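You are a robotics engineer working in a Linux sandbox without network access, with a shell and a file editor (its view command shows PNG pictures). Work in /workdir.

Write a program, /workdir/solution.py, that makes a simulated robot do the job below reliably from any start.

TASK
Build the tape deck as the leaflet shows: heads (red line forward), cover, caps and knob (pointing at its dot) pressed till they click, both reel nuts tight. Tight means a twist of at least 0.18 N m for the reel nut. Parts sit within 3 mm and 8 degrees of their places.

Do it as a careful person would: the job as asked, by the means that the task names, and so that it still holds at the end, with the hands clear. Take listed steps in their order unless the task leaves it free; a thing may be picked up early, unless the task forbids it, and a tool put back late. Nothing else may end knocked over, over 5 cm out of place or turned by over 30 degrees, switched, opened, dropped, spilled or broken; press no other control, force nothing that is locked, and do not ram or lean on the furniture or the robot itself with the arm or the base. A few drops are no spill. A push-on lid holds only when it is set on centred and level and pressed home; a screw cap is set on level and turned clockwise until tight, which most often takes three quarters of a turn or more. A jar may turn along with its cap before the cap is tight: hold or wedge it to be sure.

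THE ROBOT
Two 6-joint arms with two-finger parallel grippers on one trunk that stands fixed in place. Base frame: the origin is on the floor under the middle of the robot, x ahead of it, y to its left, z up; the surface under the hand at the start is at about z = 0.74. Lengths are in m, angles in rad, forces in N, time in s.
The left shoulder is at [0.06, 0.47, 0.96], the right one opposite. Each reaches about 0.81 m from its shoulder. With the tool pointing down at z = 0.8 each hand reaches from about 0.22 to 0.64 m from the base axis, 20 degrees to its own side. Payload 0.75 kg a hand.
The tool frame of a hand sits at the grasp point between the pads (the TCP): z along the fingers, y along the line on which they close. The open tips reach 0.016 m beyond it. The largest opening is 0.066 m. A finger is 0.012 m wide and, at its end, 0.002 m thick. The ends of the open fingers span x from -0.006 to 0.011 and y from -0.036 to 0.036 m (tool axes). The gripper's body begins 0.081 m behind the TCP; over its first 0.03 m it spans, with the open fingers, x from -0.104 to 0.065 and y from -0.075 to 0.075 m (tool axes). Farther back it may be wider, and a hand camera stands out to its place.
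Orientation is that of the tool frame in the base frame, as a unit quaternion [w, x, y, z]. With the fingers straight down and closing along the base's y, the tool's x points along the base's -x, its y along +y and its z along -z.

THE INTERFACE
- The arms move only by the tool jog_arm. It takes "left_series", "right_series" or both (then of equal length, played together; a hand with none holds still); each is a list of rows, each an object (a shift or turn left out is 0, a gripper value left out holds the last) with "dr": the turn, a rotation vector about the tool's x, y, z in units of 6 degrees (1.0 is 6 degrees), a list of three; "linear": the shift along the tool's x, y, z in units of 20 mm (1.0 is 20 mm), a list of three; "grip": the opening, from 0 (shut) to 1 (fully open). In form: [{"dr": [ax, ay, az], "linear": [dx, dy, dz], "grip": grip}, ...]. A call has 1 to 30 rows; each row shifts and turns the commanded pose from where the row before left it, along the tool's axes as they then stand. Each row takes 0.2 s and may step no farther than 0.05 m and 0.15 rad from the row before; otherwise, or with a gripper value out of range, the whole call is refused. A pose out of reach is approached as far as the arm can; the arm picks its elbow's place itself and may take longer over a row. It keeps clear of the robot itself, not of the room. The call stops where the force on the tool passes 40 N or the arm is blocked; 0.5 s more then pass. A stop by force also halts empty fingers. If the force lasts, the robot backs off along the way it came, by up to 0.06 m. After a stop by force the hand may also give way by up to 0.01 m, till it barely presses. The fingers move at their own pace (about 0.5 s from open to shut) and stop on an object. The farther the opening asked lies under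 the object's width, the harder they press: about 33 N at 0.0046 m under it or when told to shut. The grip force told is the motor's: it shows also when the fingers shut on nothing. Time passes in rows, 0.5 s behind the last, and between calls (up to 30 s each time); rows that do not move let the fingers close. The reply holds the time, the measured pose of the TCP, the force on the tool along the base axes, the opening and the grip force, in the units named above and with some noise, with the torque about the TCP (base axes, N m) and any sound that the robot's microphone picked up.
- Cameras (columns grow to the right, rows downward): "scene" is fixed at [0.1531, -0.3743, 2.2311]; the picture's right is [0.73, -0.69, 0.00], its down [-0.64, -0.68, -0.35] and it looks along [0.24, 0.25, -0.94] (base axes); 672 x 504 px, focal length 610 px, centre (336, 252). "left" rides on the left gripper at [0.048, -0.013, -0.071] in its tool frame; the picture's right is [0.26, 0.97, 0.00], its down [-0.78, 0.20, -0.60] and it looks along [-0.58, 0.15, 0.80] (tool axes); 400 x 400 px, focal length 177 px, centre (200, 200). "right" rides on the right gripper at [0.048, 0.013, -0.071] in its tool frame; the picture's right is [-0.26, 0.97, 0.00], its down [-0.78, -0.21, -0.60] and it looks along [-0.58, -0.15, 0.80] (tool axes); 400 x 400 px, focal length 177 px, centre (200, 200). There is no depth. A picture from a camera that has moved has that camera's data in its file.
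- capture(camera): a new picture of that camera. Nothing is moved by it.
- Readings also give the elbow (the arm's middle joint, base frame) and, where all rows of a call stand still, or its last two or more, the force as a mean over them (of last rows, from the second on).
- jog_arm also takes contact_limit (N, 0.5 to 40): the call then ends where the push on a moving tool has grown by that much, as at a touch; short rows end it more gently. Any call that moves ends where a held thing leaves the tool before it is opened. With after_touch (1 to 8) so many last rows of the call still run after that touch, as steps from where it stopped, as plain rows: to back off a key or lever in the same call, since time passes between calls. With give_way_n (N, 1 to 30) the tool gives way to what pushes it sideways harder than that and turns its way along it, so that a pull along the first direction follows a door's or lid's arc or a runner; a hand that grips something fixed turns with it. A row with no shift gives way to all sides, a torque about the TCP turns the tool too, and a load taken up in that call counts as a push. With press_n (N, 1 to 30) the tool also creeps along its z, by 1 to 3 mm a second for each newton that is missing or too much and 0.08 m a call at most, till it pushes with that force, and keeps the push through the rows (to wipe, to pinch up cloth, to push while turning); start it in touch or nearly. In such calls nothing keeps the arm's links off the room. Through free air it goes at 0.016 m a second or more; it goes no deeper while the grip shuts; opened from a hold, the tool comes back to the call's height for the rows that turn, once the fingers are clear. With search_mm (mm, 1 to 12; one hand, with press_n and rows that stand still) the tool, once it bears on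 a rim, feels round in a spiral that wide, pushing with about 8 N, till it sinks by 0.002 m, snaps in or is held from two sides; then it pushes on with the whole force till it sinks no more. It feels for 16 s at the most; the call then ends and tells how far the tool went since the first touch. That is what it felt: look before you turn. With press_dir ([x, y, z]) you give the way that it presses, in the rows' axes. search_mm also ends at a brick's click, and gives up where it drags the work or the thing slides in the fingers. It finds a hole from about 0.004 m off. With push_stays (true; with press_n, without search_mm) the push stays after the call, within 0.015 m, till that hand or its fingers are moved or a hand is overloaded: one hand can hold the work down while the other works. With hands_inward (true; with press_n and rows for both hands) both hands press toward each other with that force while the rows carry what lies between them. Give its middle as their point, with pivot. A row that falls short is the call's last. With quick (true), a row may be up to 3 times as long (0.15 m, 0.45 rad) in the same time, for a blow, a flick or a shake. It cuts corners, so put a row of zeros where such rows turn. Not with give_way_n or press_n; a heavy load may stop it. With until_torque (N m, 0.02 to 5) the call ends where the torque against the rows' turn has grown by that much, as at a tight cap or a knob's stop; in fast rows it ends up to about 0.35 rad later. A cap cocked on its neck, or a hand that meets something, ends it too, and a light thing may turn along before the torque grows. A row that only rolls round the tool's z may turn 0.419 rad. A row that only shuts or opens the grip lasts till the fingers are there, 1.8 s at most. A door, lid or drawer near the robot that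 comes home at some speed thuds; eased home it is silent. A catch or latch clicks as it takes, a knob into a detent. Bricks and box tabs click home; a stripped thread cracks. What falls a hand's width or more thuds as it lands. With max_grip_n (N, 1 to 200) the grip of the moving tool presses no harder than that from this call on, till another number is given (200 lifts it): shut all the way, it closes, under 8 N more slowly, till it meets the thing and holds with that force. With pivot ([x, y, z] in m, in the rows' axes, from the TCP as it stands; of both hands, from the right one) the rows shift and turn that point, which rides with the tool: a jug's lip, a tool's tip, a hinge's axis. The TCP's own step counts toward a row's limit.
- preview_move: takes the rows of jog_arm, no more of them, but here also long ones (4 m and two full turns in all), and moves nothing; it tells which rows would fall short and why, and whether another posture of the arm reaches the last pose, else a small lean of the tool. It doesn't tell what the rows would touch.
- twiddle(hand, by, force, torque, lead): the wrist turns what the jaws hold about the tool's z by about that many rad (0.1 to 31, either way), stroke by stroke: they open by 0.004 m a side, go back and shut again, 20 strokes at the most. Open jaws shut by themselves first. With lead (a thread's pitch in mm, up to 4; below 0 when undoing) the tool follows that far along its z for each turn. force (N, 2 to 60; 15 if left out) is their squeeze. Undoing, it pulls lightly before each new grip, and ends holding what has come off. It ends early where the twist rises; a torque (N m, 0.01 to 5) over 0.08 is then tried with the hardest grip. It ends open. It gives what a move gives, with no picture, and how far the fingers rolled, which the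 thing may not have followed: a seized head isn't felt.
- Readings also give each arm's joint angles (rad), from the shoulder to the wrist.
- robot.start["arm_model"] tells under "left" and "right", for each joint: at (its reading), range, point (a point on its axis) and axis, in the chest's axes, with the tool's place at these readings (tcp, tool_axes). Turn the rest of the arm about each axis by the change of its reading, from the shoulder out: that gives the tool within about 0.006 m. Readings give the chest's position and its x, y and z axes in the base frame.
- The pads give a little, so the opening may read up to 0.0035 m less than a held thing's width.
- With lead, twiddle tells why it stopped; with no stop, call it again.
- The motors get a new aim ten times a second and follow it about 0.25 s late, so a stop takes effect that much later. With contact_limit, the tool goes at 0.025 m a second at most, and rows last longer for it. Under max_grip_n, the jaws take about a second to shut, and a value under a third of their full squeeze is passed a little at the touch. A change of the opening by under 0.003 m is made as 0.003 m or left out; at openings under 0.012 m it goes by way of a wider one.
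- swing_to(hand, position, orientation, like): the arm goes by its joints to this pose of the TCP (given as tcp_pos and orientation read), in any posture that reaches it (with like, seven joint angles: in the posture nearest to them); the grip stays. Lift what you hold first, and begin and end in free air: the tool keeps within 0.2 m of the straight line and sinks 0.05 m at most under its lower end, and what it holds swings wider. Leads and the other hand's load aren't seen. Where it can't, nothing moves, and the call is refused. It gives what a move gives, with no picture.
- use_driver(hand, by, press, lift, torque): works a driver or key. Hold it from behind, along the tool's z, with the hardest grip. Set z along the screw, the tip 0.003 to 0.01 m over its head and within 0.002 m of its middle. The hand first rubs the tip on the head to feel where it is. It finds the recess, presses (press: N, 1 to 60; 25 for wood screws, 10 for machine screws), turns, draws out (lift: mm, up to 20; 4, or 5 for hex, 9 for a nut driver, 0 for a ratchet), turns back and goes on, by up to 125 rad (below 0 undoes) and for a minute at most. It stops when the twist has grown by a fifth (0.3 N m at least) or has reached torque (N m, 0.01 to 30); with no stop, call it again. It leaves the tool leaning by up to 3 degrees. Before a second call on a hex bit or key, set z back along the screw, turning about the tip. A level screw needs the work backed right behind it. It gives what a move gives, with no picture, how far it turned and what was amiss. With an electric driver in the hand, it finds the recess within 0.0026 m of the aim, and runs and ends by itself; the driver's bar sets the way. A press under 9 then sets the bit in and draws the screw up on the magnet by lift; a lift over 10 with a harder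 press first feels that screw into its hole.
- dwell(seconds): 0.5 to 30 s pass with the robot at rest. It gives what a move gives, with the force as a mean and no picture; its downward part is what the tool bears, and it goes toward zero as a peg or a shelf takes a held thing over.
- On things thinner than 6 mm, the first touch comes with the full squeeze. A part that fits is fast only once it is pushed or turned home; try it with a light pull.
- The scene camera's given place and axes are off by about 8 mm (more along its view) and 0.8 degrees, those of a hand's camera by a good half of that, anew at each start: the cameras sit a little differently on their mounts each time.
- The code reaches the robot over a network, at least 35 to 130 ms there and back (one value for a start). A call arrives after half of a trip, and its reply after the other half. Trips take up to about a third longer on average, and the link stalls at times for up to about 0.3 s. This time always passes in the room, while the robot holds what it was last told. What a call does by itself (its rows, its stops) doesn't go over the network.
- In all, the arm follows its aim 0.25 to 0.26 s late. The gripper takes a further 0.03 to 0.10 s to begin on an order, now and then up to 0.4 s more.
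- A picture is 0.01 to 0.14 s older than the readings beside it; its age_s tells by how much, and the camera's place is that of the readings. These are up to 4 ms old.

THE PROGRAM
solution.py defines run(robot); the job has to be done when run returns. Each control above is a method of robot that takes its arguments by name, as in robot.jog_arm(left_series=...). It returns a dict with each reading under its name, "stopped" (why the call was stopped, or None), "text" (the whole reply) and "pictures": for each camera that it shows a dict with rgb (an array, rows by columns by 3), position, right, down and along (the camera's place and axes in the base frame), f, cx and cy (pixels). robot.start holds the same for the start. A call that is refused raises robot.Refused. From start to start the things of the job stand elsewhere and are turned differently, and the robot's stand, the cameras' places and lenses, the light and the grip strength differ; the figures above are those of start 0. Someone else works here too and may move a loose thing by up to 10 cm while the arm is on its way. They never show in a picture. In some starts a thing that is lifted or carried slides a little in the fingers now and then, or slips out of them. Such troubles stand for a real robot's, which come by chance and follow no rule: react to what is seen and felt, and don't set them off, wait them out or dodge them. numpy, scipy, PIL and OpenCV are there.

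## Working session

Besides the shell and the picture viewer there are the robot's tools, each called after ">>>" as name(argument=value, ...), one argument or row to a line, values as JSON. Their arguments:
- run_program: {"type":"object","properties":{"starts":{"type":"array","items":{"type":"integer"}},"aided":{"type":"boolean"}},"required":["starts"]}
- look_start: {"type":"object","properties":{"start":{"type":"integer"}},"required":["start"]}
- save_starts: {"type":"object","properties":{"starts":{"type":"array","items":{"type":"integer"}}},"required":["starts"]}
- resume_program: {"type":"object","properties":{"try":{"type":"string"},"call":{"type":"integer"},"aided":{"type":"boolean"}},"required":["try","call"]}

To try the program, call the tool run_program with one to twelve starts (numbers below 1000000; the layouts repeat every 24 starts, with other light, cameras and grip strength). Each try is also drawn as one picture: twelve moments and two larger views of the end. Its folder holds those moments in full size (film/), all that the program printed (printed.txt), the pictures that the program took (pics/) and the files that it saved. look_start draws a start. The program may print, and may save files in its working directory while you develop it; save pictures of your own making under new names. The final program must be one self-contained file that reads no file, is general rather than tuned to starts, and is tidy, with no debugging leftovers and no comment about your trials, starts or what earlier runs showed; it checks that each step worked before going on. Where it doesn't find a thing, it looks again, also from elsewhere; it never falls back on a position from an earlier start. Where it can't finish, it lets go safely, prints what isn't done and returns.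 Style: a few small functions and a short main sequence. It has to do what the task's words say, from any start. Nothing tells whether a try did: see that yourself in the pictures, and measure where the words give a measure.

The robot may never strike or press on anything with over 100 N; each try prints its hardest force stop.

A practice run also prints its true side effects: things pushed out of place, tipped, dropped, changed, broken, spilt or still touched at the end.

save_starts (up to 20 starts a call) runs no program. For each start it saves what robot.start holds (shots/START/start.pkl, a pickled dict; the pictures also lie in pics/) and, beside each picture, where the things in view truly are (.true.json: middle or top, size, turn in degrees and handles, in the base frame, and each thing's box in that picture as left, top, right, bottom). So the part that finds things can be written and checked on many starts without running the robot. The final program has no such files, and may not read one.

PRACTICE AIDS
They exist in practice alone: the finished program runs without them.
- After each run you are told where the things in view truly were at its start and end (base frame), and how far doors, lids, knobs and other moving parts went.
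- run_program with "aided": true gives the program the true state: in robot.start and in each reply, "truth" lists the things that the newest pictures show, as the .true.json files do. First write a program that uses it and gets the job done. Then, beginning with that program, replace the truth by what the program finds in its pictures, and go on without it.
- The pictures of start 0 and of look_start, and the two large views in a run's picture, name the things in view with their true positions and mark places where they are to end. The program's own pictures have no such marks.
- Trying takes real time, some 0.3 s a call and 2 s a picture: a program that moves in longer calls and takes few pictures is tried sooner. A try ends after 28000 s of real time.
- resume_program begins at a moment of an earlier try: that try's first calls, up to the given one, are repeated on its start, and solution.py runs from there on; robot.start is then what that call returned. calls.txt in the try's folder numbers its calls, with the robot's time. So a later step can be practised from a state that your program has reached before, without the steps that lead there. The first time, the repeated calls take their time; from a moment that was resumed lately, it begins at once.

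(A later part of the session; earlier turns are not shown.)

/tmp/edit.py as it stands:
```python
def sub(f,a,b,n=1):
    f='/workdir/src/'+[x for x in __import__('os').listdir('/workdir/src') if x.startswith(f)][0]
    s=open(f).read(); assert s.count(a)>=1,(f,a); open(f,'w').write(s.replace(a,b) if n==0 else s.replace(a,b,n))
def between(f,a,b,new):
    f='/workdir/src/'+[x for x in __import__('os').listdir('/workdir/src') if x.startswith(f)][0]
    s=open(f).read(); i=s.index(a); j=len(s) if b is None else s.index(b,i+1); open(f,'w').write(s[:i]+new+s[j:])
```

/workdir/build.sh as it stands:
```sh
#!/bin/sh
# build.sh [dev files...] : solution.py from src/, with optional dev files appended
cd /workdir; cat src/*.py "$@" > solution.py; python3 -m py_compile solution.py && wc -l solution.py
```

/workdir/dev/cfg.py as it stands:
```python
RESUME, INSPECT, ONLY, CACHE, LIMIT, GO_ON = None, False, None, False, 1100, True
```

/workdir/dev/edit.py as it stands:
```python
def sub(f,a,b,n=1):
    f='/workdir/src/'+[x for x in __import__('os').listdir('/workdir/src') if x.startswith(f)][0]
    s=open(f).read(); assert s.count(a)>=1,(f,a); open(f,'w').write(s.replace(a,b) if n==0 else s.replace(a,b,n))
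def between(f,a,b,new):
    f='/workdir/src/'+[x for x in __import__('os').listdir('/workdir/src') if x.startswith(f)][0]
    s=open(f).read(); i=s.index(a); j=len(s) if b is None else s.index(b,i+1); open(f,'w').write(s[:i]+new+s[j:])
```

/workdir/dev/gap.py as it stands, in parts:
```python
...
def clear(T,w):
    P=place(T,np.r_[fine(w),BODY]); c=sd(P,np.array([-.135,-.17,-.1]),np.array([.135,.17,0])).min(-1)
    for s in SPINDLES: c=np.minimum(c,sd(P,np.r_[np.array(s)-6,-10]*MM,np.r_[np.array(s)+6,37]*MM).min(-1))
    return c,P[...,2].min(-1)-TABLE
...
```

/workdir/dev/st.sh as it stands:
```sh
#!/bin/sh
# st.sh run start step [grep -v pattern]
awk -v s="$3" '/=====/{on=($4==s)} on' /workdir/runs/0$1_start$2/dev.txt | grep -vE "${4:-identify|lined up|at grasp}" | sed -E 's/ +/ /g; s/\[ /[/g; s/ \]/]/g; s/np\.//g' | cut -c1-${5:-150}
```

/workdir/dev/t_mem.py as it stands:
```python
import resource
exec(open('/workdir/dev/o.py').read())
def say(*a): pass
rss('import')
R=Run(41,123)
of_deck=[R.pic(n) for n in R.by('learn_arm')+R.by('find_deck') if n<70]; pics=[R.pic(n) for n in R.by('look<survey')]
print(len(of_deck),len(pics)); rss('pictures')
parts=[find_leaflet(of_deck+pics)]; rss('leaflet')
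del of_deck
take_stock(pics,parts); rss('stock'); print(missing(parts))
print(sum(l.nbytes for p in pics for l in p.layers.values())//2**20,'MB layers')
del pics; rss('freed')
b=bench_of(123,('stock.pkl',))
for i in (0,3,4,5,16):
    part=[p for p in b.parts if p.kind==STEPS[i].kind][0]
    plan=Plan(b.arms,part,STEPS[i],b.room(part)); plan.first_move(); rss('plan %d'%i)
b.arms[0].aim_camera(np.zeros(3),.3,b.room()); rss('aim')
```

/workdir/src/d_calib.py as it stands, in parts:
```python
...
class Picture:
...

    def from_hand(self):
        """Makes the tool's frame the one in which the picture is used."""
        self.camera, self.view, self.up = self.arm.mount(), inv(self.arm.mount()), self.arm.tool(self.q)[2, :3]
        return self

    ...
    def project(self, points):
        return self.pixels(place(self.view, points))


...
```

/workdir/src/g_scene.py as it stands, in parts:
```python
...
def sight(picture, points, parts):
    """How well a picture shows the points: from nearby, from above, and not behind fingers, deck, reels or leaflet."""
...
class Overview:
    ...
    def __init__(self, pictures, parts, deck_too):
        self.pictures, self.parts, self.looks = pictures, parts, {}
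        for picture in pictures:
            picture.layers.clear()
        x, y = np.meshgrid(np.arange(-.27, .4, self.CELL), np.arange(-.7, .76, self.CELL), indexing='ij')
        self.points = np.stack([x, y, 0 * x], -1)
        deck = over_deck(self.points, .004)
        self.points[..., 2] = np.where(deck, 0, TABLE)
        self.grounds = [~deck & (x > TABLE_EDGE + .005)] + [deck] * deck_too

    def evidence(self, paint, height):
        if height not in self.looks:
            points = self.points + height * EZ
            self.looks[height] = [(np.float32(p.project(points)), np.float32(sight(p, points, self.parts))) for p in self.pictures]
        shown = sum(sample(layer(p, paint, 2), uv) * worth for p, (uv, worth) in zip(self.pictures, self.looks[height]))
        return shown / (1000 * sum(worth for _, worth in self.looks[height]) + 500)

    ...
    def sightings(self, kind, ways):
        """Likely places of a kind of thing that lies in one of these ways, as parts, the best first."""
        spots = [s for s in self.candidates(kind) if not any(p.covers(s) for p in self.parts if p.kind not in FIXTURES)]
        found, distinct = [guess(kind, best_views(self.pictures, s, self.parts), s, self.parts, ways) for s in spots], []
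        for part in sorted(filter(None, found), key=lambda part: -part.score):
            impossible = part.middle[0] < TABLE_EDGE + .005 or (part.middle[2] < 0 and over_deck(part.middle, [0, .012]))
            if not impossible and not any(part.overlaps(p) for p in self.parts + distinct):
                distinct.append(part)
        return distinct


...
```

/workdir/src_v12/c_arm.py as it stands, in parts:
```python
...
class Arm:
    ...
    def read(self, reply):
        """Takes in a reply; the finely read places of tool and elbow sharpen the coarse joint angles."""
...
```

```bash
cd /workdir && dev/st.sh 41 131 4 'orient|identify' 170;  dev/st.sh 41 125 8 'orient|identify' 170
```

```text
 408 895 ===== 4 knob
 414 908 inspected knob [-82.7 189.34 -62.] -> knob [-80.63 185.07 -62.45] up [-0.26 -0.49 0.83] score 0.82
 414 908 move right tool z [0.48 -0.19 -0.86] x [-0.13 -0.98 0.14] way [-0.48 0.19 0.86] cost 6.0
 416 930 hover knob score 0.97 moved [-0.4 1.91 0.]
 421 938 at grasp, miss in tool [-0.65 -0.53 -0.96 -0.01 3.51 4.65]
 422 939 gripped 24.8 of 25.0 miss in tool [-0.86 -0.69 -0.87 1.19 5.28 4.36]
 424 941 gauge 0.66 was 0.23 shift [-1.72 0.01 -0.25] turn [22.89 -102.94 -22.77] SLID w 24.8
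 425 943 PRINT Trouble with the knob: no place for the knob.
 425 943 TROUBLE no place for the knob
 431 954 deck 1.00 [-0.45 0.4 0. -0. -0. -0.41]
 437 965 inspected knob [-105.76 197.38 -66.] -> knob [-107.58 196.3 -67.41] up [0.3 0.26 0.92] score 0.73
 437 965 move left tool z [0.09 -0.12 -0.99] x [0.11 -0.99 0.13] way [0. 0. 1.] cost 5.2
 440 983 hover knob score 0.61 moved [-1.99 0.5 0.]
 445 992 at grasp, miss in tool [0.33 -0.85 -0.36 -0.74 0.21 1.29]
 446 993 gripped 24.5 of 25.0 miss in tool [0.49 -0.99 -0.14 0.62 -0.2 2.18]
 448 995 gauge 0.54 was -0.13 shift [-8.36 0.03 -2.15] turn [32.37 -0.13 121.77] SLID w 24.5
 448 995 next False [-195. 140. -66.] up [0. 0. 1.] tool z [0.03 -0.25 -0.97] cost 3.1
 450 1001 gauge 0.31 was 0.23 shift [0.27 0. -0.05] turn [8.52 -2.81 36.01] SLID w 24.5
 450 1001 next False [-195. 140. -66.] up [0. 0. 1.] tool z [0.01 -0.21 -0.98] cost 3.0
 452 1003 gauge 0.46 was 0.45 shift [0.08 -0.02 -0.25] turn [-0.2 -0.44 -0.98] w 24.5
 455 1009 lined up True [0.89 0.2 4.2]
 456 1010 set down [3.14 -1.25 2.37]
 466 1034 inspected knob [-195. 140. -66.] -> knob [-189.58 134.75 -62.] up [-1. -0. 0.] score 0.72
 466 1034 move left tool z [-0.02 -0.5 -0.87] x [0.04 0.87 -0.5] way [0. 0. 1.] cost 3.9
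 471 1049 hover knob score 1.05 moved [-1.66 -0.82 0.]
 476 1057 at grasp, miss in tool [-0.52 -0.13 -0.41 -1.48 1.5 0.65]
 477 1058 gripped 24.5 of 25.0 miss in tool [-1.46 0.97 -0.32 -6.97 -3.41 -0.11]
 479 1060 gauge 0.65 was -0.08 shift [-2.14 0.03 -1.74] turn [-116.78 -0.63 65.72] SLID w 24.5
 479 1060 next False [-115. 150. 8.5] up [0. 0. 1.] tool z [0.79 -0.38 -0.48] cost 4.1
 481 1076 gauge 1.00 was 0.98 shift [0.12 0.07 -0.15] turn [0. 0.06 -0.] w 24.5
 484 1082 lined up True [-0.18 -0.13 3.62]
 485 1084 set down [0.25 -0.01 1.35]
 494 1107 inspected knob [-115. 150. 8.5] -> knob [-113.14 149.99 8.5] up [0. 0. 1.] score 1.15
 494 1107 move right tool z [0. -0. -1.] x [-0.91 0.41 -0.] way [0. 0. 1.] cost 1.0
 496 1111 hover knob score 1.51 moved [0.21 0.34 0.]
 502 1122 at grasp, miss in tool [-0.04 0.77 1.04 -1.86 -0.81 1.87]
 503 1123 gripped 24.1 of 25.0 miss in tool [0. -0.17 1.1 1.54 0.91 -0.22]
 505 1124 gauge 0.91 was 0.62 shift [-0.38 0.01 -0.6] turn [-0. -1.82 -0.] w 24.1
 505 1124 next True [-103. 124.5 10.] up [0. 0. 1.] tool z [0.02 -0.03 -1.] cost 0.7
 507 1130 gauge 1.02 was 0.63 shift [-0.09 -0. -1.07] turn [-0. 0.29 -0.] w 24.1
 511 1137 lined up True [0.01 -0.42 14.45]
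 513 1157 searched False [1.56 0.35 0.83] sank
 515 1162 pressed False [1.05 0.34 -0.36] [-0.9, 0.6, -1.2]
 522 1171 examined knob [1.53 0.62 0.53 0. 0. -2.79] score 1.36
 657 1502 ===== 8 guide roller
 665 1516 inspected guide roller [314.24 260.41 -59.59] -> guide roller [302.51 264.42 -51.83] up [-0.16 0.81 0.57] score 0.56
 665 1516 PRINT Trouble with the guide roller: there is no way to get at it.
 665 1516 TROUBLE there is no way to get at it
 669 1528 deck 1.00 [-0.53 0.8 -0. -0. 0. -0.18]
 677 1549 inspected guide roller [302.51 264.42 -51.83] -> guide roller [305.26 250.64 -62.75] up [-0.1 0.98 0.19] score 0.34
 683 1558 seek guide roller 3 [139 95 14] 0.62 [139 146 14] 0.57 [152 227 -61] 0.53 [139 347 -13] 0.44 [223 454 -47] 0.29 [317 254 -59] 0.28
 690 1576 inspected guide roller [139.07 95.12 14.91] -> guide roller [127.14 100.67 13.3] up [0. 1. 0.] score 0.24
 697 1594 inspected guide roller [139.04 146.29 14.91] -> guide roller [123.25 147.76 4.65] up [0.27 0.77 -0.58] score 0.39
 703 1602 inspected guide roller [152.94 227.08 -61.2] -> guide roller [148.12 235.86 -13.2] up [0. 1. 0.] score 0.18
 709 1619 inspected guide roller [139.54 347.68 -13.2] -> guide roller [126.83 348.54 -61.2] up [0. 1. 0.] score 0.07
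 726 1653 seek guide roller 8 [310 269 -61] 0.83 [100 154 13] 0.58 [61 -145 14] 0.49 [115 -138 13] 0.48 [-16 -164 14] 0.46 [55 153 13] 0.42
 733 1672 inspected guide roller [310.14 269.31 -61.14] -> guide roller [320.56 248.87 -61.33] up [-0.03 1. 0.07] score 0.35
 739 1683 inspected guide roller [100.41 154.42 13.3] -> guide roller [101.28 153.93 13.3] up [0. 1. 0.] score 0.29
 747 1704 inspected guide roller [61.83 -145.61 14.91] -> guide roller [50.17 -149.38 7.] up [0. 0. 1.] score 0.08
 753 1717 inspected guide roller [115.71 -138.83 13.36] -> guide roller [121.73 -147.5 4.3] up [0.72 0.26 -0.64] score 0.32
 793 1802 seek guide roller 18 [20 -299 -61] 0.50 [-169 160 -61] 0.38 [21 142 13] 0.32
 799 1818 inspected guide roller [20.68 -299.56 -61.14] -> guide roller [21.1 -299.02 -61.93] up [-0.41 0.37 0.83] score 0.60
 805 1833 inspected guide roller [21.1 -299.02 -61.93] -> guide roller [21.29 -299.01 -62.62] up [-0.04 0.55 0.83] score 0.55
 805 1833 move right tool z [0.18 0.14 -0.97] x [0.96 0.2 0.2] way [-0.18 -0.14 0.97] cost 3.5
 807 1837 hover guide roller score 0.60 moved [-0.15 -0.08 0.]
 812 1846 at grasp, miss in tool [-1.18 1.06 -0.57 -2.41 -4.93 9.03]
 813 1847 gripped 24.7 of 26.6 miss in tool [1.31 0.6 -0.59 -1.68 6.67 5.56]
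 815 1849 gauge 0.72 was 0.39 shift [0.59 -0.02 1.28] turn [0. -1.21 0.] w 24.6
 815 1849 next True [-40. 138. 17.] up [0. 0. 1.] tool z [0.66 -0.24 -0.71] cost 0.7
 818 1861 gauge 0.26 was 0.05 shift [0.42 0.02 0.22] turn [0. 3.74 0.] w 24.6
 822 1868 lined up True [-0.18 0.84 27.88]
 823 1875 searched False [-1.12 0.63 -0.29] sank
 823 1875 pressed False [-1.12 0.63 -0.29] [-0.2, -1.9, 1.5]
 830 1887 examined guide roller [-0.19 -0.29 1.48 0. 0. 0.] score 0.50
```

```bash
cd /workdir && export OMP_NUM_THREADS=1 OPENBLAS_NUM_THREADS=1; ./build.sh dev/hooks.py dev/cfg.py dev/exp8.py; cat dev/o.py | head -40; time python3 dev/t_mem.py
```

```text
2239 solution.py
import os,glob,json,pickle,time,sys,copy
from PIL import Image
for _f in sorted(glob.glob('/workdir/src/*.py')): exec(compile(open(_f).read(),_f,'exec'))
np.set_printoptions(precision=3, suppress=True, linewidth=220)
def say(*a): print(*a)
class FakeRobot:
    def __init__(s,n): s.start=pickle.load(open(f'/workdir/shots/{n%24}/start.pkl','rb'))
def loadrun(run,start=None,own=False):
    d=glob.glob(f'/workdir/runs/{run:03d}_start{"*" if start is None else start}')[0] if isinstance(run,int) else run
    D=pickle.load(open(d+'/dump.pkl','rb')); n=int(d.split('start')[-1].split('_')[0]); arms={}
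    for k,v in D['arms'].items():
        a=arms[k]=Arm(FakeRobot(n),k,[]); a.cal,a.doubt,a.nominal_mount=v['cal'],v['doubt'],v['nominal_mount']
    pics=[]
    for i,p in enumerate(D['pics']):
        a=arms[p['arm']]; a.q,a.width=p['q'],p['width']; c=a.cal
        if own: a.cal=p['cal']
        P=Picture(a,dict(rgb=p['rgb'],f=p['f'],cx=200,cy=200)); P.tag=p['tag']; P.index=i; P.cal0=p['cal']; pics.append(P); a.cal=c
    return arms,pics,D
def truth(n): return json.load(open(glob.glob(f'/workdir/shots/{n%24}/pics/*scene*.true.json')[0]))['things']
def montage(ims, cols, name='/tmp/m.png'):
    h = max(i.shape[0] for i in ims); w = max(i.shape[1] for i in ims)
    W = np.zeros((h * ((len(ims) + cols - 1) // cols), w * cols, 3), np.uint8)
    for k, i in enumerate(ims): W[k // cols * h:k // cols * h + i.shape[0], k % cols * w:k % cols * w + i.shape[1]] = i
    Image.fromarray(W).save(name)
def overlay(p,pts=(),k=1,text='',centre=None,rad=None,size=200,gamma=1):
    if centre is None: A=np.array([[k,0,(k-1)/2],[0,k,(k-1)/2.]]); n=int(400*k)
    else:
        Y=place(p.view,np.array(centre)); u=p.pixels(Y); k=size/2/(rad/norm(Y)*p.focal*(norm(Y)/Y[2])**1.5); n=size; A=np.array([[k,0,n/2-k*u[0]],[0,k,n/2-k*u[1]]])
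    im=cv2.warpAffine(255*(p.rgb/255)**gamma,A,(n,n),flags=cv2.INTER_CUBIC).clip(0,255).astype(np.uint8)
    for X,c in zip(pts,[(255,0,255),(0,255,255),(0,255,0),(255,255,0)]*20):
        X=np.asarray(X)
        if not len(X): continue
        uv=X if X.shape[-1]==2 else p.project(X)
        for u in np.clip(uv@A[:,:2].T+A[:,2],-99,3000): cv2.circle(im,np.int32(u*16),11,c,-1,cv2.LINE_AA,4)
    cv2.putText(im,str(text),(3,13),0,.45,(255,255,0),1); return im

_loadrun=loadrun
def loadrun(run,start=None,own=False):
    arms,pics,D=_loadrun(run,start,own)
    for p,d in zip(pics,D['pics']): p.truth=d.get('truth')
import peak 86 now 86 t 0
18 14
pictures peak 131 now 132 t 1
leaflet peak 175 now 160 t 1
stock peak 288 now 237 t 13
[]
0 MB layers
freed peak 288 now 237 t 13
plan 0 peak 288 now 238 t 15
plan 3 peak 288 now 238 t 15
plan 4 peak 288 now 238 t 16
plan 5 peak 288 now 238 t 16
plan 16 peak 288 now 238 t 16
aim peak 288 now 238 t 16/workdir/src/f_vision.py:48: RuntimeWarning: invalid value encountered in cast
  picture.layers[name, level] = np.int16(made)

real	0m16.089s
user	0m15.552s
sys	0m0.431s
```

```bash
cd /workdir && export OMP_NUM_THREADS=1 OPENBLAS_NUM_THREADS=1; cat > /tmp/e.py <<'EOF'
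exec(open('/workdir/dev/edit.py').read())
sub('g_', """        for picture in pictures:
            picture.layers.clear()
""", "")
sub('g_', """as parts, the best first.\"\"\"
""", """as parts, the best first.\"\"\"
        for picture in self.pictures:
            picture.forget_paints()
""")
sub('d_', """    def from_hand(self):""", """    def forget_paints(self):
        self.layers = {key: made for key, made in self.layers.items() if key[0] == 'edges'}

    def from_hand(self):""")
sub('g_', "[(np.float32(p.project(points)), np.float32(sight(p, points, self.parts))) for p in self.pictures]", "[(np.float32(p.project(points)), np.float32(sight(p, points, self.parts))) for p in self.pictures]")
EOF
python3 /tmp/e.py; time python3 dev/t_mem.py 2>&1 | grep -v Warn
```

```text
import peak 86 now 86 t 0
18 14
pictures peak 131 now 131 t 1
  picture.layers[name, level] = np.int16(made)
leaflet peak 175 now 160 t 1
stock peak 245 now 232 t 13
[]
65 MB layers
freed peak 245 now 220 t 13
plan 0 peak 245 now 220 t 16
plan 3 peak 245 now 220 t 16
plan 4 peak 245 now 220 t 16
plan 5 peak 245 now 220 t 17
plan 16 peak 245 now 220 t 17
aim peak 245 now 220 t 17
real	0m17.216s
user	0m16.698s
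sys	0m0.177s
```

```bash
cd /workdir && ./build.sh dev/hooks.py dev/cfg.py dev/exp8.py && rm -rf src_v13 && cp -r src src_v13 && df -h /workdir | tail -1
```

```text
2242 solution.py
/dev/vda        252G  8.1G   74G  10% /
```

>>> run_program(
  starts=[132,133,134,135,136,137,138,139,140,141,142,143],
)

```text
start 132: the program ran to its end; ended at 2640 s after 1330 calls; force stops 0; side effects: none; picture: runs/042_start132/film.png
truly, at the start (base frame, m): reel table middle [0.735, 0.396, 0.748], turned 1.0 degrees; full reel middle [0.61, 0.234, 0.782], turned -101.0 degrees; reel table middle [0.672, -0.427, 0.748], turned 83.0 degrees; empty reel middle [0.633, -0.329, 0.782], turned -78.0 degrees; roller spacer middle [0.391, 0.384, 0.745], turned 40.0 degrees; guide roller middle [0.538, -0.362, 0.747], turned 156.0 degrees; roller spacer middle [0.536, 0.334, 0.745], turned -13.0 degrees; guide roller middle [0.383, -0.251, 0.747], turned -163.0 degrees; roller spacer middle [0.604, 0.387, 0.745], turned -125.0 degrees; pinch roller middle [0.375, -0.378, 0.753], turned 140.0 degrees; reel nut middle [0.419, -0.496, 0.749], turned 147.0 degrees; reel nut middle [0.524, -0.413, 0.749], turned 107.0 degrees; roller cap middle [0.343, -0.178, 0.746], turned -179.0 degrees; roller cap middle [0.322, -0.335, 0.746], turned 76.0 degrees; roller cap middle [0.435, -0.381, 0.758], turned 167.0 degrees; erase head middle [0.463, 0.216, 0.758], turned -73.0 degrees
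truly, at the end (base frame, m): full reel middle [0.583, 0.03, 0.837], turned -26.0 degrees; reel table middle [0.583, -0.13, 0.823], turned 18.0 degrees; empty reel middle [0.583, -0.13, 0.837], turned -17.0 degrees; guide roller middle [0.485, -0.188, 0.832], turned 90.0 degrees; guide roller middle [0.485, 0.088, 0.832], turned 105.0 degrees; pinch roller middle [0.433, -0.144, 0.832], turned -70.0 degrees; reel nut middle [0.583, -0.13, 0.852], turned 44.0 degrees; reel nut middle [0.583, 0.03, 0.852], turned 155.0 degrees; roller cap middle [0.485, 0.088, 0.847], turned 151.0 degrees; roller cap middle [0.433, -0.144, 0.847], turned -126.0 degrees; roller cap middle [0.485, -0.188, 0.847], turned -128.0 degrees; head cover middle [0.457, -0.038, 0.833], turned -90.0 degrees; speed knob middle [0.422, 0.075, 0.825], turned -87.0 degrees

start 133: the program ran to its end; ended at 2683 s after 1296 calls; force stops 0; side effects: none; picture: runs/042_start133/film.png
truly, at the start (base frame, m): reel table middle [0.637, 0.329, 0.748], turned 136.0 degrees; full reel middle [0.607, 0.088, 0.782], turned -142.0 degrees; reel table middle [0.347, -0.717, 0.748], turned 77.0 degrees; empty reel middle [0.523, -0.506, 0.782], turned -63.0 degrees; roller spacer middle [0.46, 0.077, 0.745], turned 109.0 degrees; guide roller middle [0.424, -0.57, 0.747], turned -175.0 degrees; roller spacer middle [0.482, 0.183, 0.745], turned 85.0 degrees; guide roller middle [0.51, -0.405, 0.747], turned -143.0 degrees; roller spacer middle [0.248, 0.006, 0.745], turned -64.0 degrees; pinch roller middle [0.321, -0.588, 0.759], turned 127.0 degrees; reel nut middle [0.268, -0.569, 0.749], turned -4.0 degrees; reel nut middle [0.378, -0.605, 0.761], turned -90.0 degrees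; roller cap middle [0.234, -0.364, 0.746], turned 75.0 degrees; roller cap middle [0.246, -0.441, 0.746], turned -9.0 degrees; erase head middle [0.379, 0.063, 0.758], turned -87.0 degrees; record head middle [0.372, 0.183, 0.758], turned -87.0 degrees
truly, at the end (base frame, m): full reel middle [0.483, -0.12, 0.837], turned 149.0 degrees; reel table middle [0.483, -0.28, 0.823], turned 134.0 degrees; empty reel middle [0.483, -0.28, 0.837], turned 154.0 degrees; guide roller middle [0.385, -0.338, 0.832], turned 179.0 degrees; guide roller middle [0.385, -0.062, 0.832], turned 77.0 degrees; pinch roller middle [0.333, -0.294, 0.832], turned -176.0 degrees; reel nut middle [0.483, -0.28, 0.852], turned 55.0 degrees; reel nut middle [0.483, -0.12, 0.852], turned 127.0 degrees; roller cap middle [0.385, -0.062, 0.847], turned -121.0 degrees; roller cap middle [0.385, -0.338, 0.847], turned 44.0 degrees; roller cap middle [0.333, -0.294, 0.847], turned -36.0 degrees; head cover middle [0.357, -0.188, 0.833], turned -90.0 degrees; speed knob middle [0.322, -0.075, 0.825], turned -91.0 degrees

start 134: the program ran to its end; ended at 3830 s after 1978 calls; force stops 0; side effects: none; picture: runs/042_start134/film.png
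truly, at the start (base frame, m): reel table middle [0.688, 0.336, 0.748], turned 55.0 degrees; full reel middle [0.523, 0.32, 0.782], turned -116.0 degrees; reel table middle [0.475, -0.472, 0.748], turned 90.0 degrees; empty reel middle [0.548, -0.288, 0.782], turned -69.0 degrees; roller spacer middle [0.615, 0.23, 0.745], turned 149.0 degrees; guide roller middle [0.609, -0.144, 0.747], turned 6.0 degrees; roller spacer middle [0.62, 0.109, 0.745], turned -125.0 degrees; guide roller middle [0.461, -0.367, 0.747], turned -30.0 degrees; roller spacer middle [0.377, 0.286, 0.747], turned 83.0 degrees; pinch roller middle [0.417, -0.478, 0.747], turned -6.0 degrees; reel nut middle [0.261, -0.446, 0.749], turned -118.0 degrees; reel nut middle [0.379, -0.431, 0.754], turned 30.0 degrees; roller cap middle [0.229, -0.133, 0.746], turned 155.0 degrees; roller cap middle [0.236, -0.293, 0.746], turned -66.0 degrees; erase head middle [0.432, 0.237, 0.75], turned 89.0 degrees; record head middle [0.605, 0.313, 0.75], turned 11.0 degrees
truly, at the end (base frame, m): full reel middle [0.479, 0.078, 0.837], turned -120.0 degrees; reel table middle [0.477, -0.083, 0.823], turned 123.0 degrees; empty reel middle [0.477, -0.082, 0.837], turned -173.0 degrees; guide roller middle [0.44, -0.001, 0.822], turned 7.0 degrees; guide roller middle [0.382, 0.137, 0.832], turned 60.0 degrees; pinch roller middle [0.326, -0.095, 0.832], turned 90.0 degrees; reel nut middle [0.477, -0.083, 0.852], turned -13.0 degrees; reel nut middle [0.479, 0.077, 0.852], turned 125.0 degrees; roller cap middle [0.382, 0.137, 0.847], turned -19.0 degrees; roller cap middle [0.378, -0.139, 0.847], turned -33.0 degrees; roller cap middle [0.327, -0.094, 0.847], turned 10.0 degrees; head cover middle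 [0.352, 0.011, 0.833], turned -91.0 degrees; speed knob middle [0.319, 0.125, 0.825], turned -93.0 degrees
FAILED 9 dev time limit

start 135: the program ran to its end; ended at 2573 s after 1297 calls; force stops 0; side effects: none; picture: runs/042_start135/film.png
truly, at the start (base frame, m): reel table middle [0.719, 0.316, 0.748], turned -162.0 degrees; full reel middle [0.596, 0.222, 0.782], turned -84.0 degrees; reel table middle [0.552, -0.431, 0.748], turned -173.0 degrees; empty reel middle [0.601, -0.345, 0.782], turned -63.0 degrees; roller spacer middle [0.632, 0.35, 0.745], turned 36.0 degrees; guide roller middle [0.275, -0.256, 0.747], turned 132.0 degrees; roller spacer middle [0.273, 0.142, 0.745], turned -20.0 degrees; guide roller middle [0.547, -0.513, 0.747], turned -132.0 degrees; roller spacer middle [0.498, 0.274, 0.745], turned 160.0 degrees; pinch roller middle [0.347, -0.338, 0.747], turned -178.0 degrees; reel nut middle [0.293, -0.497, 0.749], turned -177.0 degrees; reel nut middle [0.391, -0.517, 0.749], turned 142.0 degrees; roller cap middle [0.3, -0.306, 0.746], turned 130.0 degrees; roller cap middle [0.312, -0.386, 0.746], turned -100.0 degrees; roller cap middle [0.31, -0.426, 0.746], turned -67.0 degrees; erase head middle [0.501, 0.161, 0.75], turned 71.0 degrees
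truly, at the end (base frame, m): full reel middle [0.533, 0.03, 0.837], turned -72.0 degrees; reel table middle [0.533, -0.13, 0.823], turned 86.0 degrees; empty reel middle [0.533, -0.13, 0.837], turned -31.0 degrees; guide roller middle [0.435, 0.088, 0.832], turned -30.0 degrees; guide roller middle [0.435, -0.188, 0.832], turned 155.0 degrees; pinch roller middle [0.383, -0.144, 0.832], turned -156.0 degrees; reel nut middle [0.533, -0.13, 0.852], turned 98.0 degrees; reel nut middle [0.533, 0.03, 0.852], turned 52.0 degrees; roller cap middle [0.435, 0.088, 0.847], turned -107.0 degrees; roller cap middle [0.435, -0.188, 0.847], turned -6.0 degrees; roller cap middle [0.383, -0.144, 0.847], turned 29.0 degrees; head cover middle [0.407, -0.038, 0.833], turned -89.0 degrees; speed knob middle [0.372, 0.075, 0.825], turned -90.0 degrees

start 136: the program ran to its end; ended at 3688 s after 1852 calls; force stops 0; side effects: none; picture: runs/042_start136/film.png
truly, at the start (base frame, m): reel table middle [0.631, 0.295, 0.748], turned -91.0 degrees; full reel middle [0.564, 0.186, 0.782], turned -102.0 degrees; reel table middle [0.715, -0.494, 0.748], turned -112.0 degrees; empty reel middle [0.544, -0.457, 0.782], turned -83.0 degrees; roller spacer middle [0.711, 0.212, 0.745], turned -9.0 degrees; guide roller middle [0.648, -0.207, 0.747], turned -26.0 degrees; roller spacer middle [0.422, 0.198, 0.757], turned 145.0 degrees; guide roller middle [0.33, -0.402, 0.753], turned 22.0 degrees; roller spacer middle [0.266, 0.18, 0.745], turned 175.0 degrees; pinch roller middle [0.509, -0.639, 0.747], turned 112.0 degrees; reel nut middle [0.396, -0.599, 0.754], turned -10.0 degrees; reel nut middle [0.498, -0.537, 0.749], turned -77.0 degrees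; roller cap middle [0.303, -0.362, 0.746], turned 4.0 degrees; roller cap middle [0.278, -0.486, 0.746], turned 116.0 degrees; roller cap middle [0.319, -0.466, 0.746], turned 4.0 degrees; erase head middle [0.619, 0.086, 0.75], turned 80.0 degrees
truly, at the end (base frame, m): reel table middle [0.523, -0.073, 0.823], turned -87.0 degrees; full reel middle [0.522, -0.072, 0.837], turned -93.0 degrees; reel table middle [0.52, -0.232, 0.823], turned -167.0 degrees; empty reel middle [0.52, -0.232, 0.837], turned -24.0 degrees; roller spacer middle [0.631, 0.17, 0.745], turned -9.0 degrees; guide roller middle [0.425, -0.013, 0.832], turned -76.0 degrees; guide roller middle [0.421, -0.289, 0.832], turned 152.0 degrees; pinch roller middle [0.37, -0.244, 0.822], turned -118.0 degrees; reel nut middle [0.52, -0.232, 0.852], turned 150.0 degrees; reel nut middle [0.523, -0.072, 0.852], turned -173.0 degrees; roller cap middle [0.426, -0.013, 0.847], turned 123.0 degrees; roller cap middle [0.37, -0.244, 0.847], turned 48.0 degrees; roller cap middle [0.421, -0.289, 0.847], turned 103.0 degrees; head cover middle [0.395, -0.138, 0.833], turned -91.0 degrees; speed knob middle [0.363, -0.024, 0.825], turned -89.0 degrees
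FAILED 7 dev time limit

start 137: the program ran to its end; ended at 3120 s after 1702 calls; force stops 0; side effects: none; picture: runs/042_start137/film.png
truly, at the start (base frame, m): reel table middle [0.634, 0.353, 0.748], turned 153.0 degrees; full reel middle [0.583, 0.239, 0.782], turned -136.0 degrees; reel table middle [0.29, -0.308, 0.748], turned 108.0 degrees; empty reel middle [0.579, -0.343, 0.782], turned -63.0 degrees; roller spacer middle [0.397, 0.367, 0.745], turned 43.0 degrees; guide roller middle [0.641, -0.086, 0.747], turned 104.0 degrees; roller spacer middle [0.28, -0.077, 0.745], turned -41.0 degrees; guide roller middle [0.557, -0.425, 0.747], turned 36.0 degrees; roller spacer middle [0.333, 0.398, 0.745], turned -53.0 degrees; pinch roller middle [0.307, -0.388, 0.747], turned -12.0 degrees; reel nut middle [0.411, -0.445, 0.761], turned -151.0 degrees; reel nut middle [0.457, -0.505, 0.749], turned -50.0 degrees; roller cap middle [0.354, -0.282, 0.758], turned 46.0 degrees; roller cap middle [0.356, -0.324, 0.758], turned -129.0 degrees; roller cap middle [0.328, -0.514, 0.746], turned 39.0 degrees; erase head middle [0.524, 0.155, 0.75], turned 97.0 degrees
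truly, at the end (base frame, m): full reel middle [0.527, 0.016, 0.837], turned 157.0 degrees; reel table middle [0.517, -0.143, 0.823], turned -52.0 degrees; empty reel middle [0.517, -0.144, 0.837], turned -175.0 degrees; guide roller middle [0.432, 0.08, 0.832], turned 90.0 degrees; guide roller middle [0.416, -0.196, 0.832], turned 153.0 degrees; pinch roller middle [0.366, -0.148, 0.832], turned -26.0 degrees; reel nut middle [0.527, 0.016, 0.852], turned 80.0 degrees; reel nut middle [0.517, -0.144, 0.852], turned -151.0 degrees; roller cap middle [0.433, 0.08, 0.847], turned -40.0 degrees; roller cap middle [0.415, -0.195, 0.847], turned 104.0 degrees; roller cap middle [0.366, -0.148, 0.847], turned 87.0 degrees; head cover middle [0.397, -0.044, 0.833], turned -93.0 degrees; speed knob middle [0.369, 0.071, 0.825], turned -95.0 degrees

start 138: the program ran to its end; ended at 2823 s after 1292 calls; force stops 1, the hardest at 42 N; side effects: none; picture: runs/042_start138/film.png
truly, at the start (base frame, m): reel table middle [0.234, 0.231, 0.748], turned -143.0 degrees; full reel middle [0.527, 0.177, 0.782], turned -106.0 degrees; reel table middle [0.553, -0.597, 0.748], turned 83.0 degrees; empty reel middle [0.582, -0.398, 0.782], turned -91.0 degrees; roller spacer middle [0.345, 0.245, 0.757], turned 77.0 degrees; guide roller middle [0.563, -0.311, 0.747], turned 68.0 degrees; roller spacer middle [0.37, 0.384, 0.745], turned -76.0 degrees; guide roller middle [0.304, -0.382, 0.752], turned 123.0 degrees; roller spacer middle [0.677, 0.225, 0.745], turned 164.0 degrees; pinch roller middle [0.369, -0.582, 0.747], turned -128.0 degrees; reel nut middle [0.245, -0.524, 0.749], turned 147.0 degrees; reel nut middle [0.438, -0.526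, 0.756], turned 124.0 degrees; roller cap middle [0.254, -0.285, 0.746], turned -62.0 degrees; roller cap middle [0.348, -0.39, 0.758], turned -95.0 degrees; roller cap middle [0.326, -0.467, 0.758], turned -138.0 degrees; erase head middle [0.382, 0.146, 0.758], turned -88.0 degrees
truly, at the end (base frame, m): reel table middle [0.483, -0.02, 0.823], turned 59.0 degrees; full reel middle [0.483, -0.02, 0.837], turned -101.0 degrees; reel table middle [0.483, -0.18, 0.823], turned 63.0 degrees; empty reel middle [0.483, -0.18, 0.837], turned -99.0 degrees; roller spacer middle [0.385, 0.038, 0.82], turned 23.0 degrees; guide roller middle [0.385, 0.038, 0.832], turned -130.0 degrees; guide roller middle [0.385, -0.238, 0.832], turned -148.0 degrees; pinch roller middle [0.333, -0.194, 0.832], turned 149.0 degrees; reel nut middle [0.483, -0.18, 0.852], turned -38.0 degrees; reel nut middle [0.483, -0.02, 0.852], turned 164.0 degrees; roller cap middle [0.385, 0.038, 0.847], turned -140.0 degrees; roller cap middle [0.385, -0.238, 0.847], turned 2.0 degrees; roller cap middle [0.333, -0.194, 0.847], turned -134.0 degrees; head cover middle [0.357, -0.088, 0.833], turned -90.0 degrees; speed knob middle [0.322, 0.025, 0.825], turned -90.0 degrees

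start 139: the program ran to its end; ended at 2687 s after 1316 calls; force stops 0; side effects: none; picture: runs/042_start139/film.png
truly, at the start (base frame, m): reel table middle [0.37, 0.359, 0.748], turned -22.0 degrees; full reel middle [0.638, 0.054, 0.782], turned -108.0 degrees; reel table middle [0.653, -0.637, 0.748], turned 39.0 degrees; empty reel middle [0.587, -0.525, 0.782], turned -67.0 degrees; roller spacer middle [0.505, -0.037, 0.745], turned -141.0 degrees; guide roller middle [0.472, -0.459, 0.759], turned -38.0 degrees; roller spacer middle [0.465, 0.207, 0.745], turned -34.0 degrees; guide roller middle [0.288, -0.479, 0.747], turned -13.0 degrees; roller spacer middle [0.6, 0.215, 0.745], turned -83.0 degrees; pinch roller middle [0.48, -0.565, 0.754], turned -114.0 degrees; reel nut middle [0.345, -0.617, 0.761], turned 26.0 degrees; reel nut middle [0.4, -0.719, 0.749], turned 41.0 degrees; roller cap middle [0.342, -0.496, 0.746], turned -43.0 degrees; roller cap middle [0.294, -0.541, 0.746], turned 84.0 degrees; roller cap middle [0.297, -0.588, 0.746], turned -27.0 degrees; erase head middle [0.524, 0.04, 0.75], turned 17.0 degrees
truly, at the end (base frame, m): reel table middle [0.533, -0.33, 0.823], turned 122.0 degrees; full reel middle [0.533, -0.17, 0.837], turned -100.0 degrees; reel table middle [0.533, -0.17, 0.823], turned 18.0 degrees; empty reel middle [0.533, -0.33, 0.837], turned -94.0 degrees; roller spacer middle [0.435, -0.112, 0.82], turned -149.0 degrees; guide roller middle [0.435, -0.112, 0.832], turned -173.0 degrees; guide roller middle [0.435, -0.388, 0.832], turned -94.0 degrees; pinch roller middle [0.383, -0.344, 0.832], turned -111.0 degrees; reel nut middle [0.533, -0.17, 0.852], turned 167.0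 degrees; reel nut middle [0.533, -0.33, 0.852], turned 89.0 degrees; roller cap middle [0.435, -0.112, 0.847], turned 96.0 degrees; roller cap middle [0.435, -0.388, 0.847], turned 57.0 degrees; roller cap middle [0.383, -0.344, 0.847], turned -30.0 degrees; head cover middle [0.407, -0.238, 0.833], turned -90.0 degrees; speed knob middle [0.372, -0.125, 0.825], turned -90.0 degrees

start 140: the program ran to its end; ended at 2545 s after 1257 calls; force stops 0; side effects: none; picture: runs/042_start140/film.png
truly, at the start (base frame, m): reel table middle [0.531, 0.272, 0.748], turned -78.0 degrees; full reel middle [0.682, 0.094, 0.782], turned -108.0 degrees; reel table middle [0.65, -0.669, 0.748], turned -169.0 degrees; empty reel middle [0.615, -0.487, 0.782], turned -70.0 degrees; roller spacer middle [0.368, 0.099, 0.745], turned 157.0 degrees; guide roller middle [0.659, -0.412, 0.747], turned 28.0 degrees; roller spacer middle [0.552, 0.332, 0.745], turned -42.0 degrees; guide roller middle [0.576, -0.694, 0.747], turned 154.0 degrees; roller spacer middle [0.608, 0.302, 0.745], turned 6.0 degrees; pinch roller middle [0.486, -0.664, 0.747], turned 121.0 degrees; reel nut middle [0.38, -0.605, 0.761], turned -116.0 degrees; reel nut middle [0.543, -0.589, 0.749], turned 179.0 degrees; roller cap middle [0.441, -0.434, 0.758], turned 154.0 degrees; roller cap middle [0.4, -0.474, 0.758], turned -89.0 degrees; roller cap middle [0.374, -0.539, 0.758], turned -136.0 degrees; erase head middle [0.482, 0.046, 0.758], turned -88.0 degrees
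truly, at the end (base frame, m): reel table middle [0.583, -0.12, 0.823], turned 20.0 degrees; full reel middle [0.583, -0.12, 0.837], turned -105.0 degrees; reel table middle [0.583, -0.28, 0.823], turned 132.0 degrees; empty reel middle [0.583, -0.28, 0.837], turned -81.0 degrees; roller spacer middle [0.485, -0.062, 0.82], turned 44.0 degrees; guide roller middle [0.485, -0.062, 0.832], turned -25.0 degrees; guide roller middle [0.485, -0.338, 0.832], turned 67.0 degrees; pinch roller middle [0.433, -0.294, 0.832], turned -112.0 degrees; reel nut middle [0.583, -0.28, 0.852], turned 123.0 degrees; reel nut middle [0.583, -0.12, 0.852], turned 92.0 degrees; roller cap middle [0.485, -0.062, 0.847], turned 138.0 degrees; roller cap middle [0.485, -0.338, 0.847], turned 66.0 degrees; roller cap middle [0.433, -0.294, 0.847], turned 124.0 degrees; head cover middle [0.457, -0.188, 0.833], turned -90.0 degrees; speed knob middle [0.422, -0.075, 0.825], turned -93.0 degrees

start 141: the program ran to its end; ended at 2476 s after 1200 calls; force stops 0; side effects: none; picture: runs/042_start141/film.png
truly, at the start (base frame, m): reel table middle [0.62, 0.36, 0.748], turned 134.0 degrees; full reel middle [0.616, 0.18, 0.782], turned -84.0 degrees; reel table middle [0.65, -0.593, 0.748], turned 24.0 degrees; empty reel middle [0.682, -0.398, 0.782], turned -40.0 degrees; roller spacer middle [0.56, 0.289, 0.745], turned -21.0 degrees; guide roller middle [0.658, -0.53, 0.747], turned 87.0 degrees; roller spacer middle [0.352, 0.215, 0.745], turned -160.0 degrees; guide roller middle [0.536, -0.498, 0.747], turned -135.0 degrees; roller spacer middle [0.359, 0.358, 0.745], turned -140.0 degrees; pinch roller middle [0.431, -0.517, 0.759], turned -7.0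 degrees; reel nut middle [0.422, -0.571, 0.749], turned -17.0 degrees; reel nut middle [0.477, -0.496, 0.761], turned -92.0 degrees; roller cap middle [0.355, -0.368, 0.746], turned 63.0 degrees; roller cap middle [0.419, -0.343, 0.758], turned -109.0 degrees; roller cap middle [0.349, -0.312, 0.746], turned -25.0 degrees; erase head middle [0.526, 0.105, 0.75], turned 91.0 degrees
truly, at the end (base frame, m): full reel middle [0.583, -0.02, 0.837], turned -69.0 degrees; reel table middle [0.583, -0.18, 0.823], turned 49.0 degrees; empty reel middle [0.584, -0.18, 0.837], turned -41.0 degrees; guide roller middle [0.485, -0.238, 0.832], turned -1.0 degrees; guide roller middle [0.486, 0.038, 0.832], turned 169.0 degrees; pinch roller middle [0.433, -0.194, 0.832], turned 16.0 degrees; reel nut middle [0.583, -0.18, 0.852], turned 147.0 degrees; reel nut middle [0.583, -0.02, 0.852], turned -1.0 degrees; roller cap middle [0.433, -0.194, 0.847], turned -15.0 degrees; roller cap middle [0.485, -0.238, 0.847], turned 23.0 degrees; roller cap middle [0.485, 0.038, 0.847], turned 27.0 degrees; head cover middle [0.457, -0.088, 0.833], turned -90.0 degrees; speed knob middle [0.422, 0.025, 0.825], turned -93.0 degrees

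start 142: the program ran to its end; ended at 3172 s after 1613 calls; force stops 1, the hardest at 40 N; side effects: none; picture: runs/042_start142/film.png
truly, at the start (base frame, m): reel table middle [0.597, 0.355, 0.748], turned -109.0 degrees; full reel middle [0.695, 0.227, 0.782], turned -101.0 degrees; reel table middle [0.684, -0.504, 0.748], turned -78.0 degrees; empty reel middle [0.663, -0.327, 0.782], turned -69.0 degrees; roller spacer middle [0.375, -0.048, 0.745], turned 33.0 degrees; guide roller middle [0.373, -0.179, 0.747], turned -128.0 degrees; roller spacer middle [0.483, 0.244, 0.757], turned 73.0 degrees; guide roller middle [0.634, -0.409, 0.747], turned 116.0 degrees; roller spacer middle [0.419, 0.309, 0.757], turned 162.0 degrees; pinch roller middle [0.413, -0.37, 0.747], turned -106.0 degrees; reel nut middle [0.443, -0.514, 0.749], turned -95.0 degrees; reel nut middle [0.55, -0.509, 0.761], turned 177.0 degrees; roller cap middle [0.378, -0.268, 0.746], turned 173.0 degrees; roller cap middle [0.491, -0.372, 0.758], turned -63.0 degrees; roller cap middle [0.507, -0.433, 0.758], turned -91.0 degrees; erase head middle [0.458, 0.212, 0.758], turned -92.0 degrees
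truly, at the end (base frame, m): full reel middle [0.633, 0.03, 0.837], turned -92.0 degrees; reel table middle [0.633, -0.13, 0.823], turned 9.0 degrees; empty reel middle [0.633, -0.13, 0.837], turned 43.0 degrees; guide roller middle [0.535, 0.088, 0.832], turned -165.0 degrees; guide roller middle [0.535, -0.188, 0.832], turned 16.0 degrees; pinch roller middle [0.483, -0.144, 0.832], turned 48.0 degrees; reel nut middle [0.633, -0.13, 0.852], turned -157.0 degrees; reel nut middle [0.633, 0.03, 0.852], turned 73.0 degrees; roller cap middle [0.535, 0.088, 0.847], turned -116.0 degrees; roller cap middle [0.535, -0.188, 0.847], turned 60.0 degrees; roller cap middle [0.483, -0.144, 0.847], turned 22.0 degrees; head cover middle [0.507, -0.038, 0.833], turned -90.0 degrees; speed knob middle [0.472, 0.075, 0.825], turned -89.0 degrees

start 143: the program ran to its end; ended at 4272 s after 2146 calls; force stops 0; side effects: none; picture: runs/042_start143/film.png
truly, at the start (base frame, m): reel table middle [0.725, 0.359, 0.748], turned 104.0 degrees; full reel middle [0.63, 0.19, 0.782], turned -130.0 degrees; reel table middle [0.575, -0.504, 0.748], turned 83.0 degrees; empty reel middle [0.615, -0.385, 0.782], turned -65.0 degrees; roller spacer middle [0.357, -0.041, 0.745], turned 140.0 degrees; guide roller middle [0.522, -0.372, 0.753], turned 76.0 degrees; guide roller middle [0.658, -0.311, 0.747], turned -47.0 degrees; roller spacer middle [0.336, -0.147, 0.745], turned 66.0 degrees; pinch roller middle [0.342, -0.471, 0.747], turned 90.0 degrees; reel nut middle [0.422, -0.536, 0.754], turned -2.0 degrees; reel nut middle [0.495, -0.566, 0.749], turned 145.0 degrees; roller cap middle [0.353, -0.295, 0.746], turned 47.0 degrees; roller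 cap middle [0.366, -0.414, 0.746], turned 173.0 degrees; roller cap middle [0.465, -0.469, 0.758], turned 108.0 degrees; erase head middle [0.544, 0.125, 0.75], turned 28.0 degrees; record head middle [0.56, 0.272, 0.75], turned -69.0 degrees
truly, at the end (base frame, m): full reel middle [0.574, -0.024, 0.837], turned -138.0 degrees; reel table middle [0.569, -0.185, 0.823], turned 9.0 degrees; empty reel middle [0.569, -0.185, 0.837], turned -19.0 degrees; guide roller middle [0.47, -0.24, 0.832], turned 16.0 degrees; guide roller middle [0.478, 0.036, 0.832], turned -134.0 degrees; roller spacer middle [0.469, -0.239, 0.82], turned -15.0 degrees; pinch roller middle [0.418, -0.194, 0.832], turned 1.0 degrees; reel nut middle [0.574, -0.025, 0.852], turned 4.0 degrees; reel nut middle [0.569, -0.185, 0.852], turned -75.0 degrees; roller cap middle [0.478, 0.036, 0.847], turned 14.0 degrees; roller cap middle [0.469, -0.239, 0.847], turned 24.0 degrees; head cover middle [0.446, -0.089, 0.833], turned -91.0 degrees; speed knob middle [0.415, 0.025, 0.825], turned -94.0 degrees
FAILED 13 dev time limit
```

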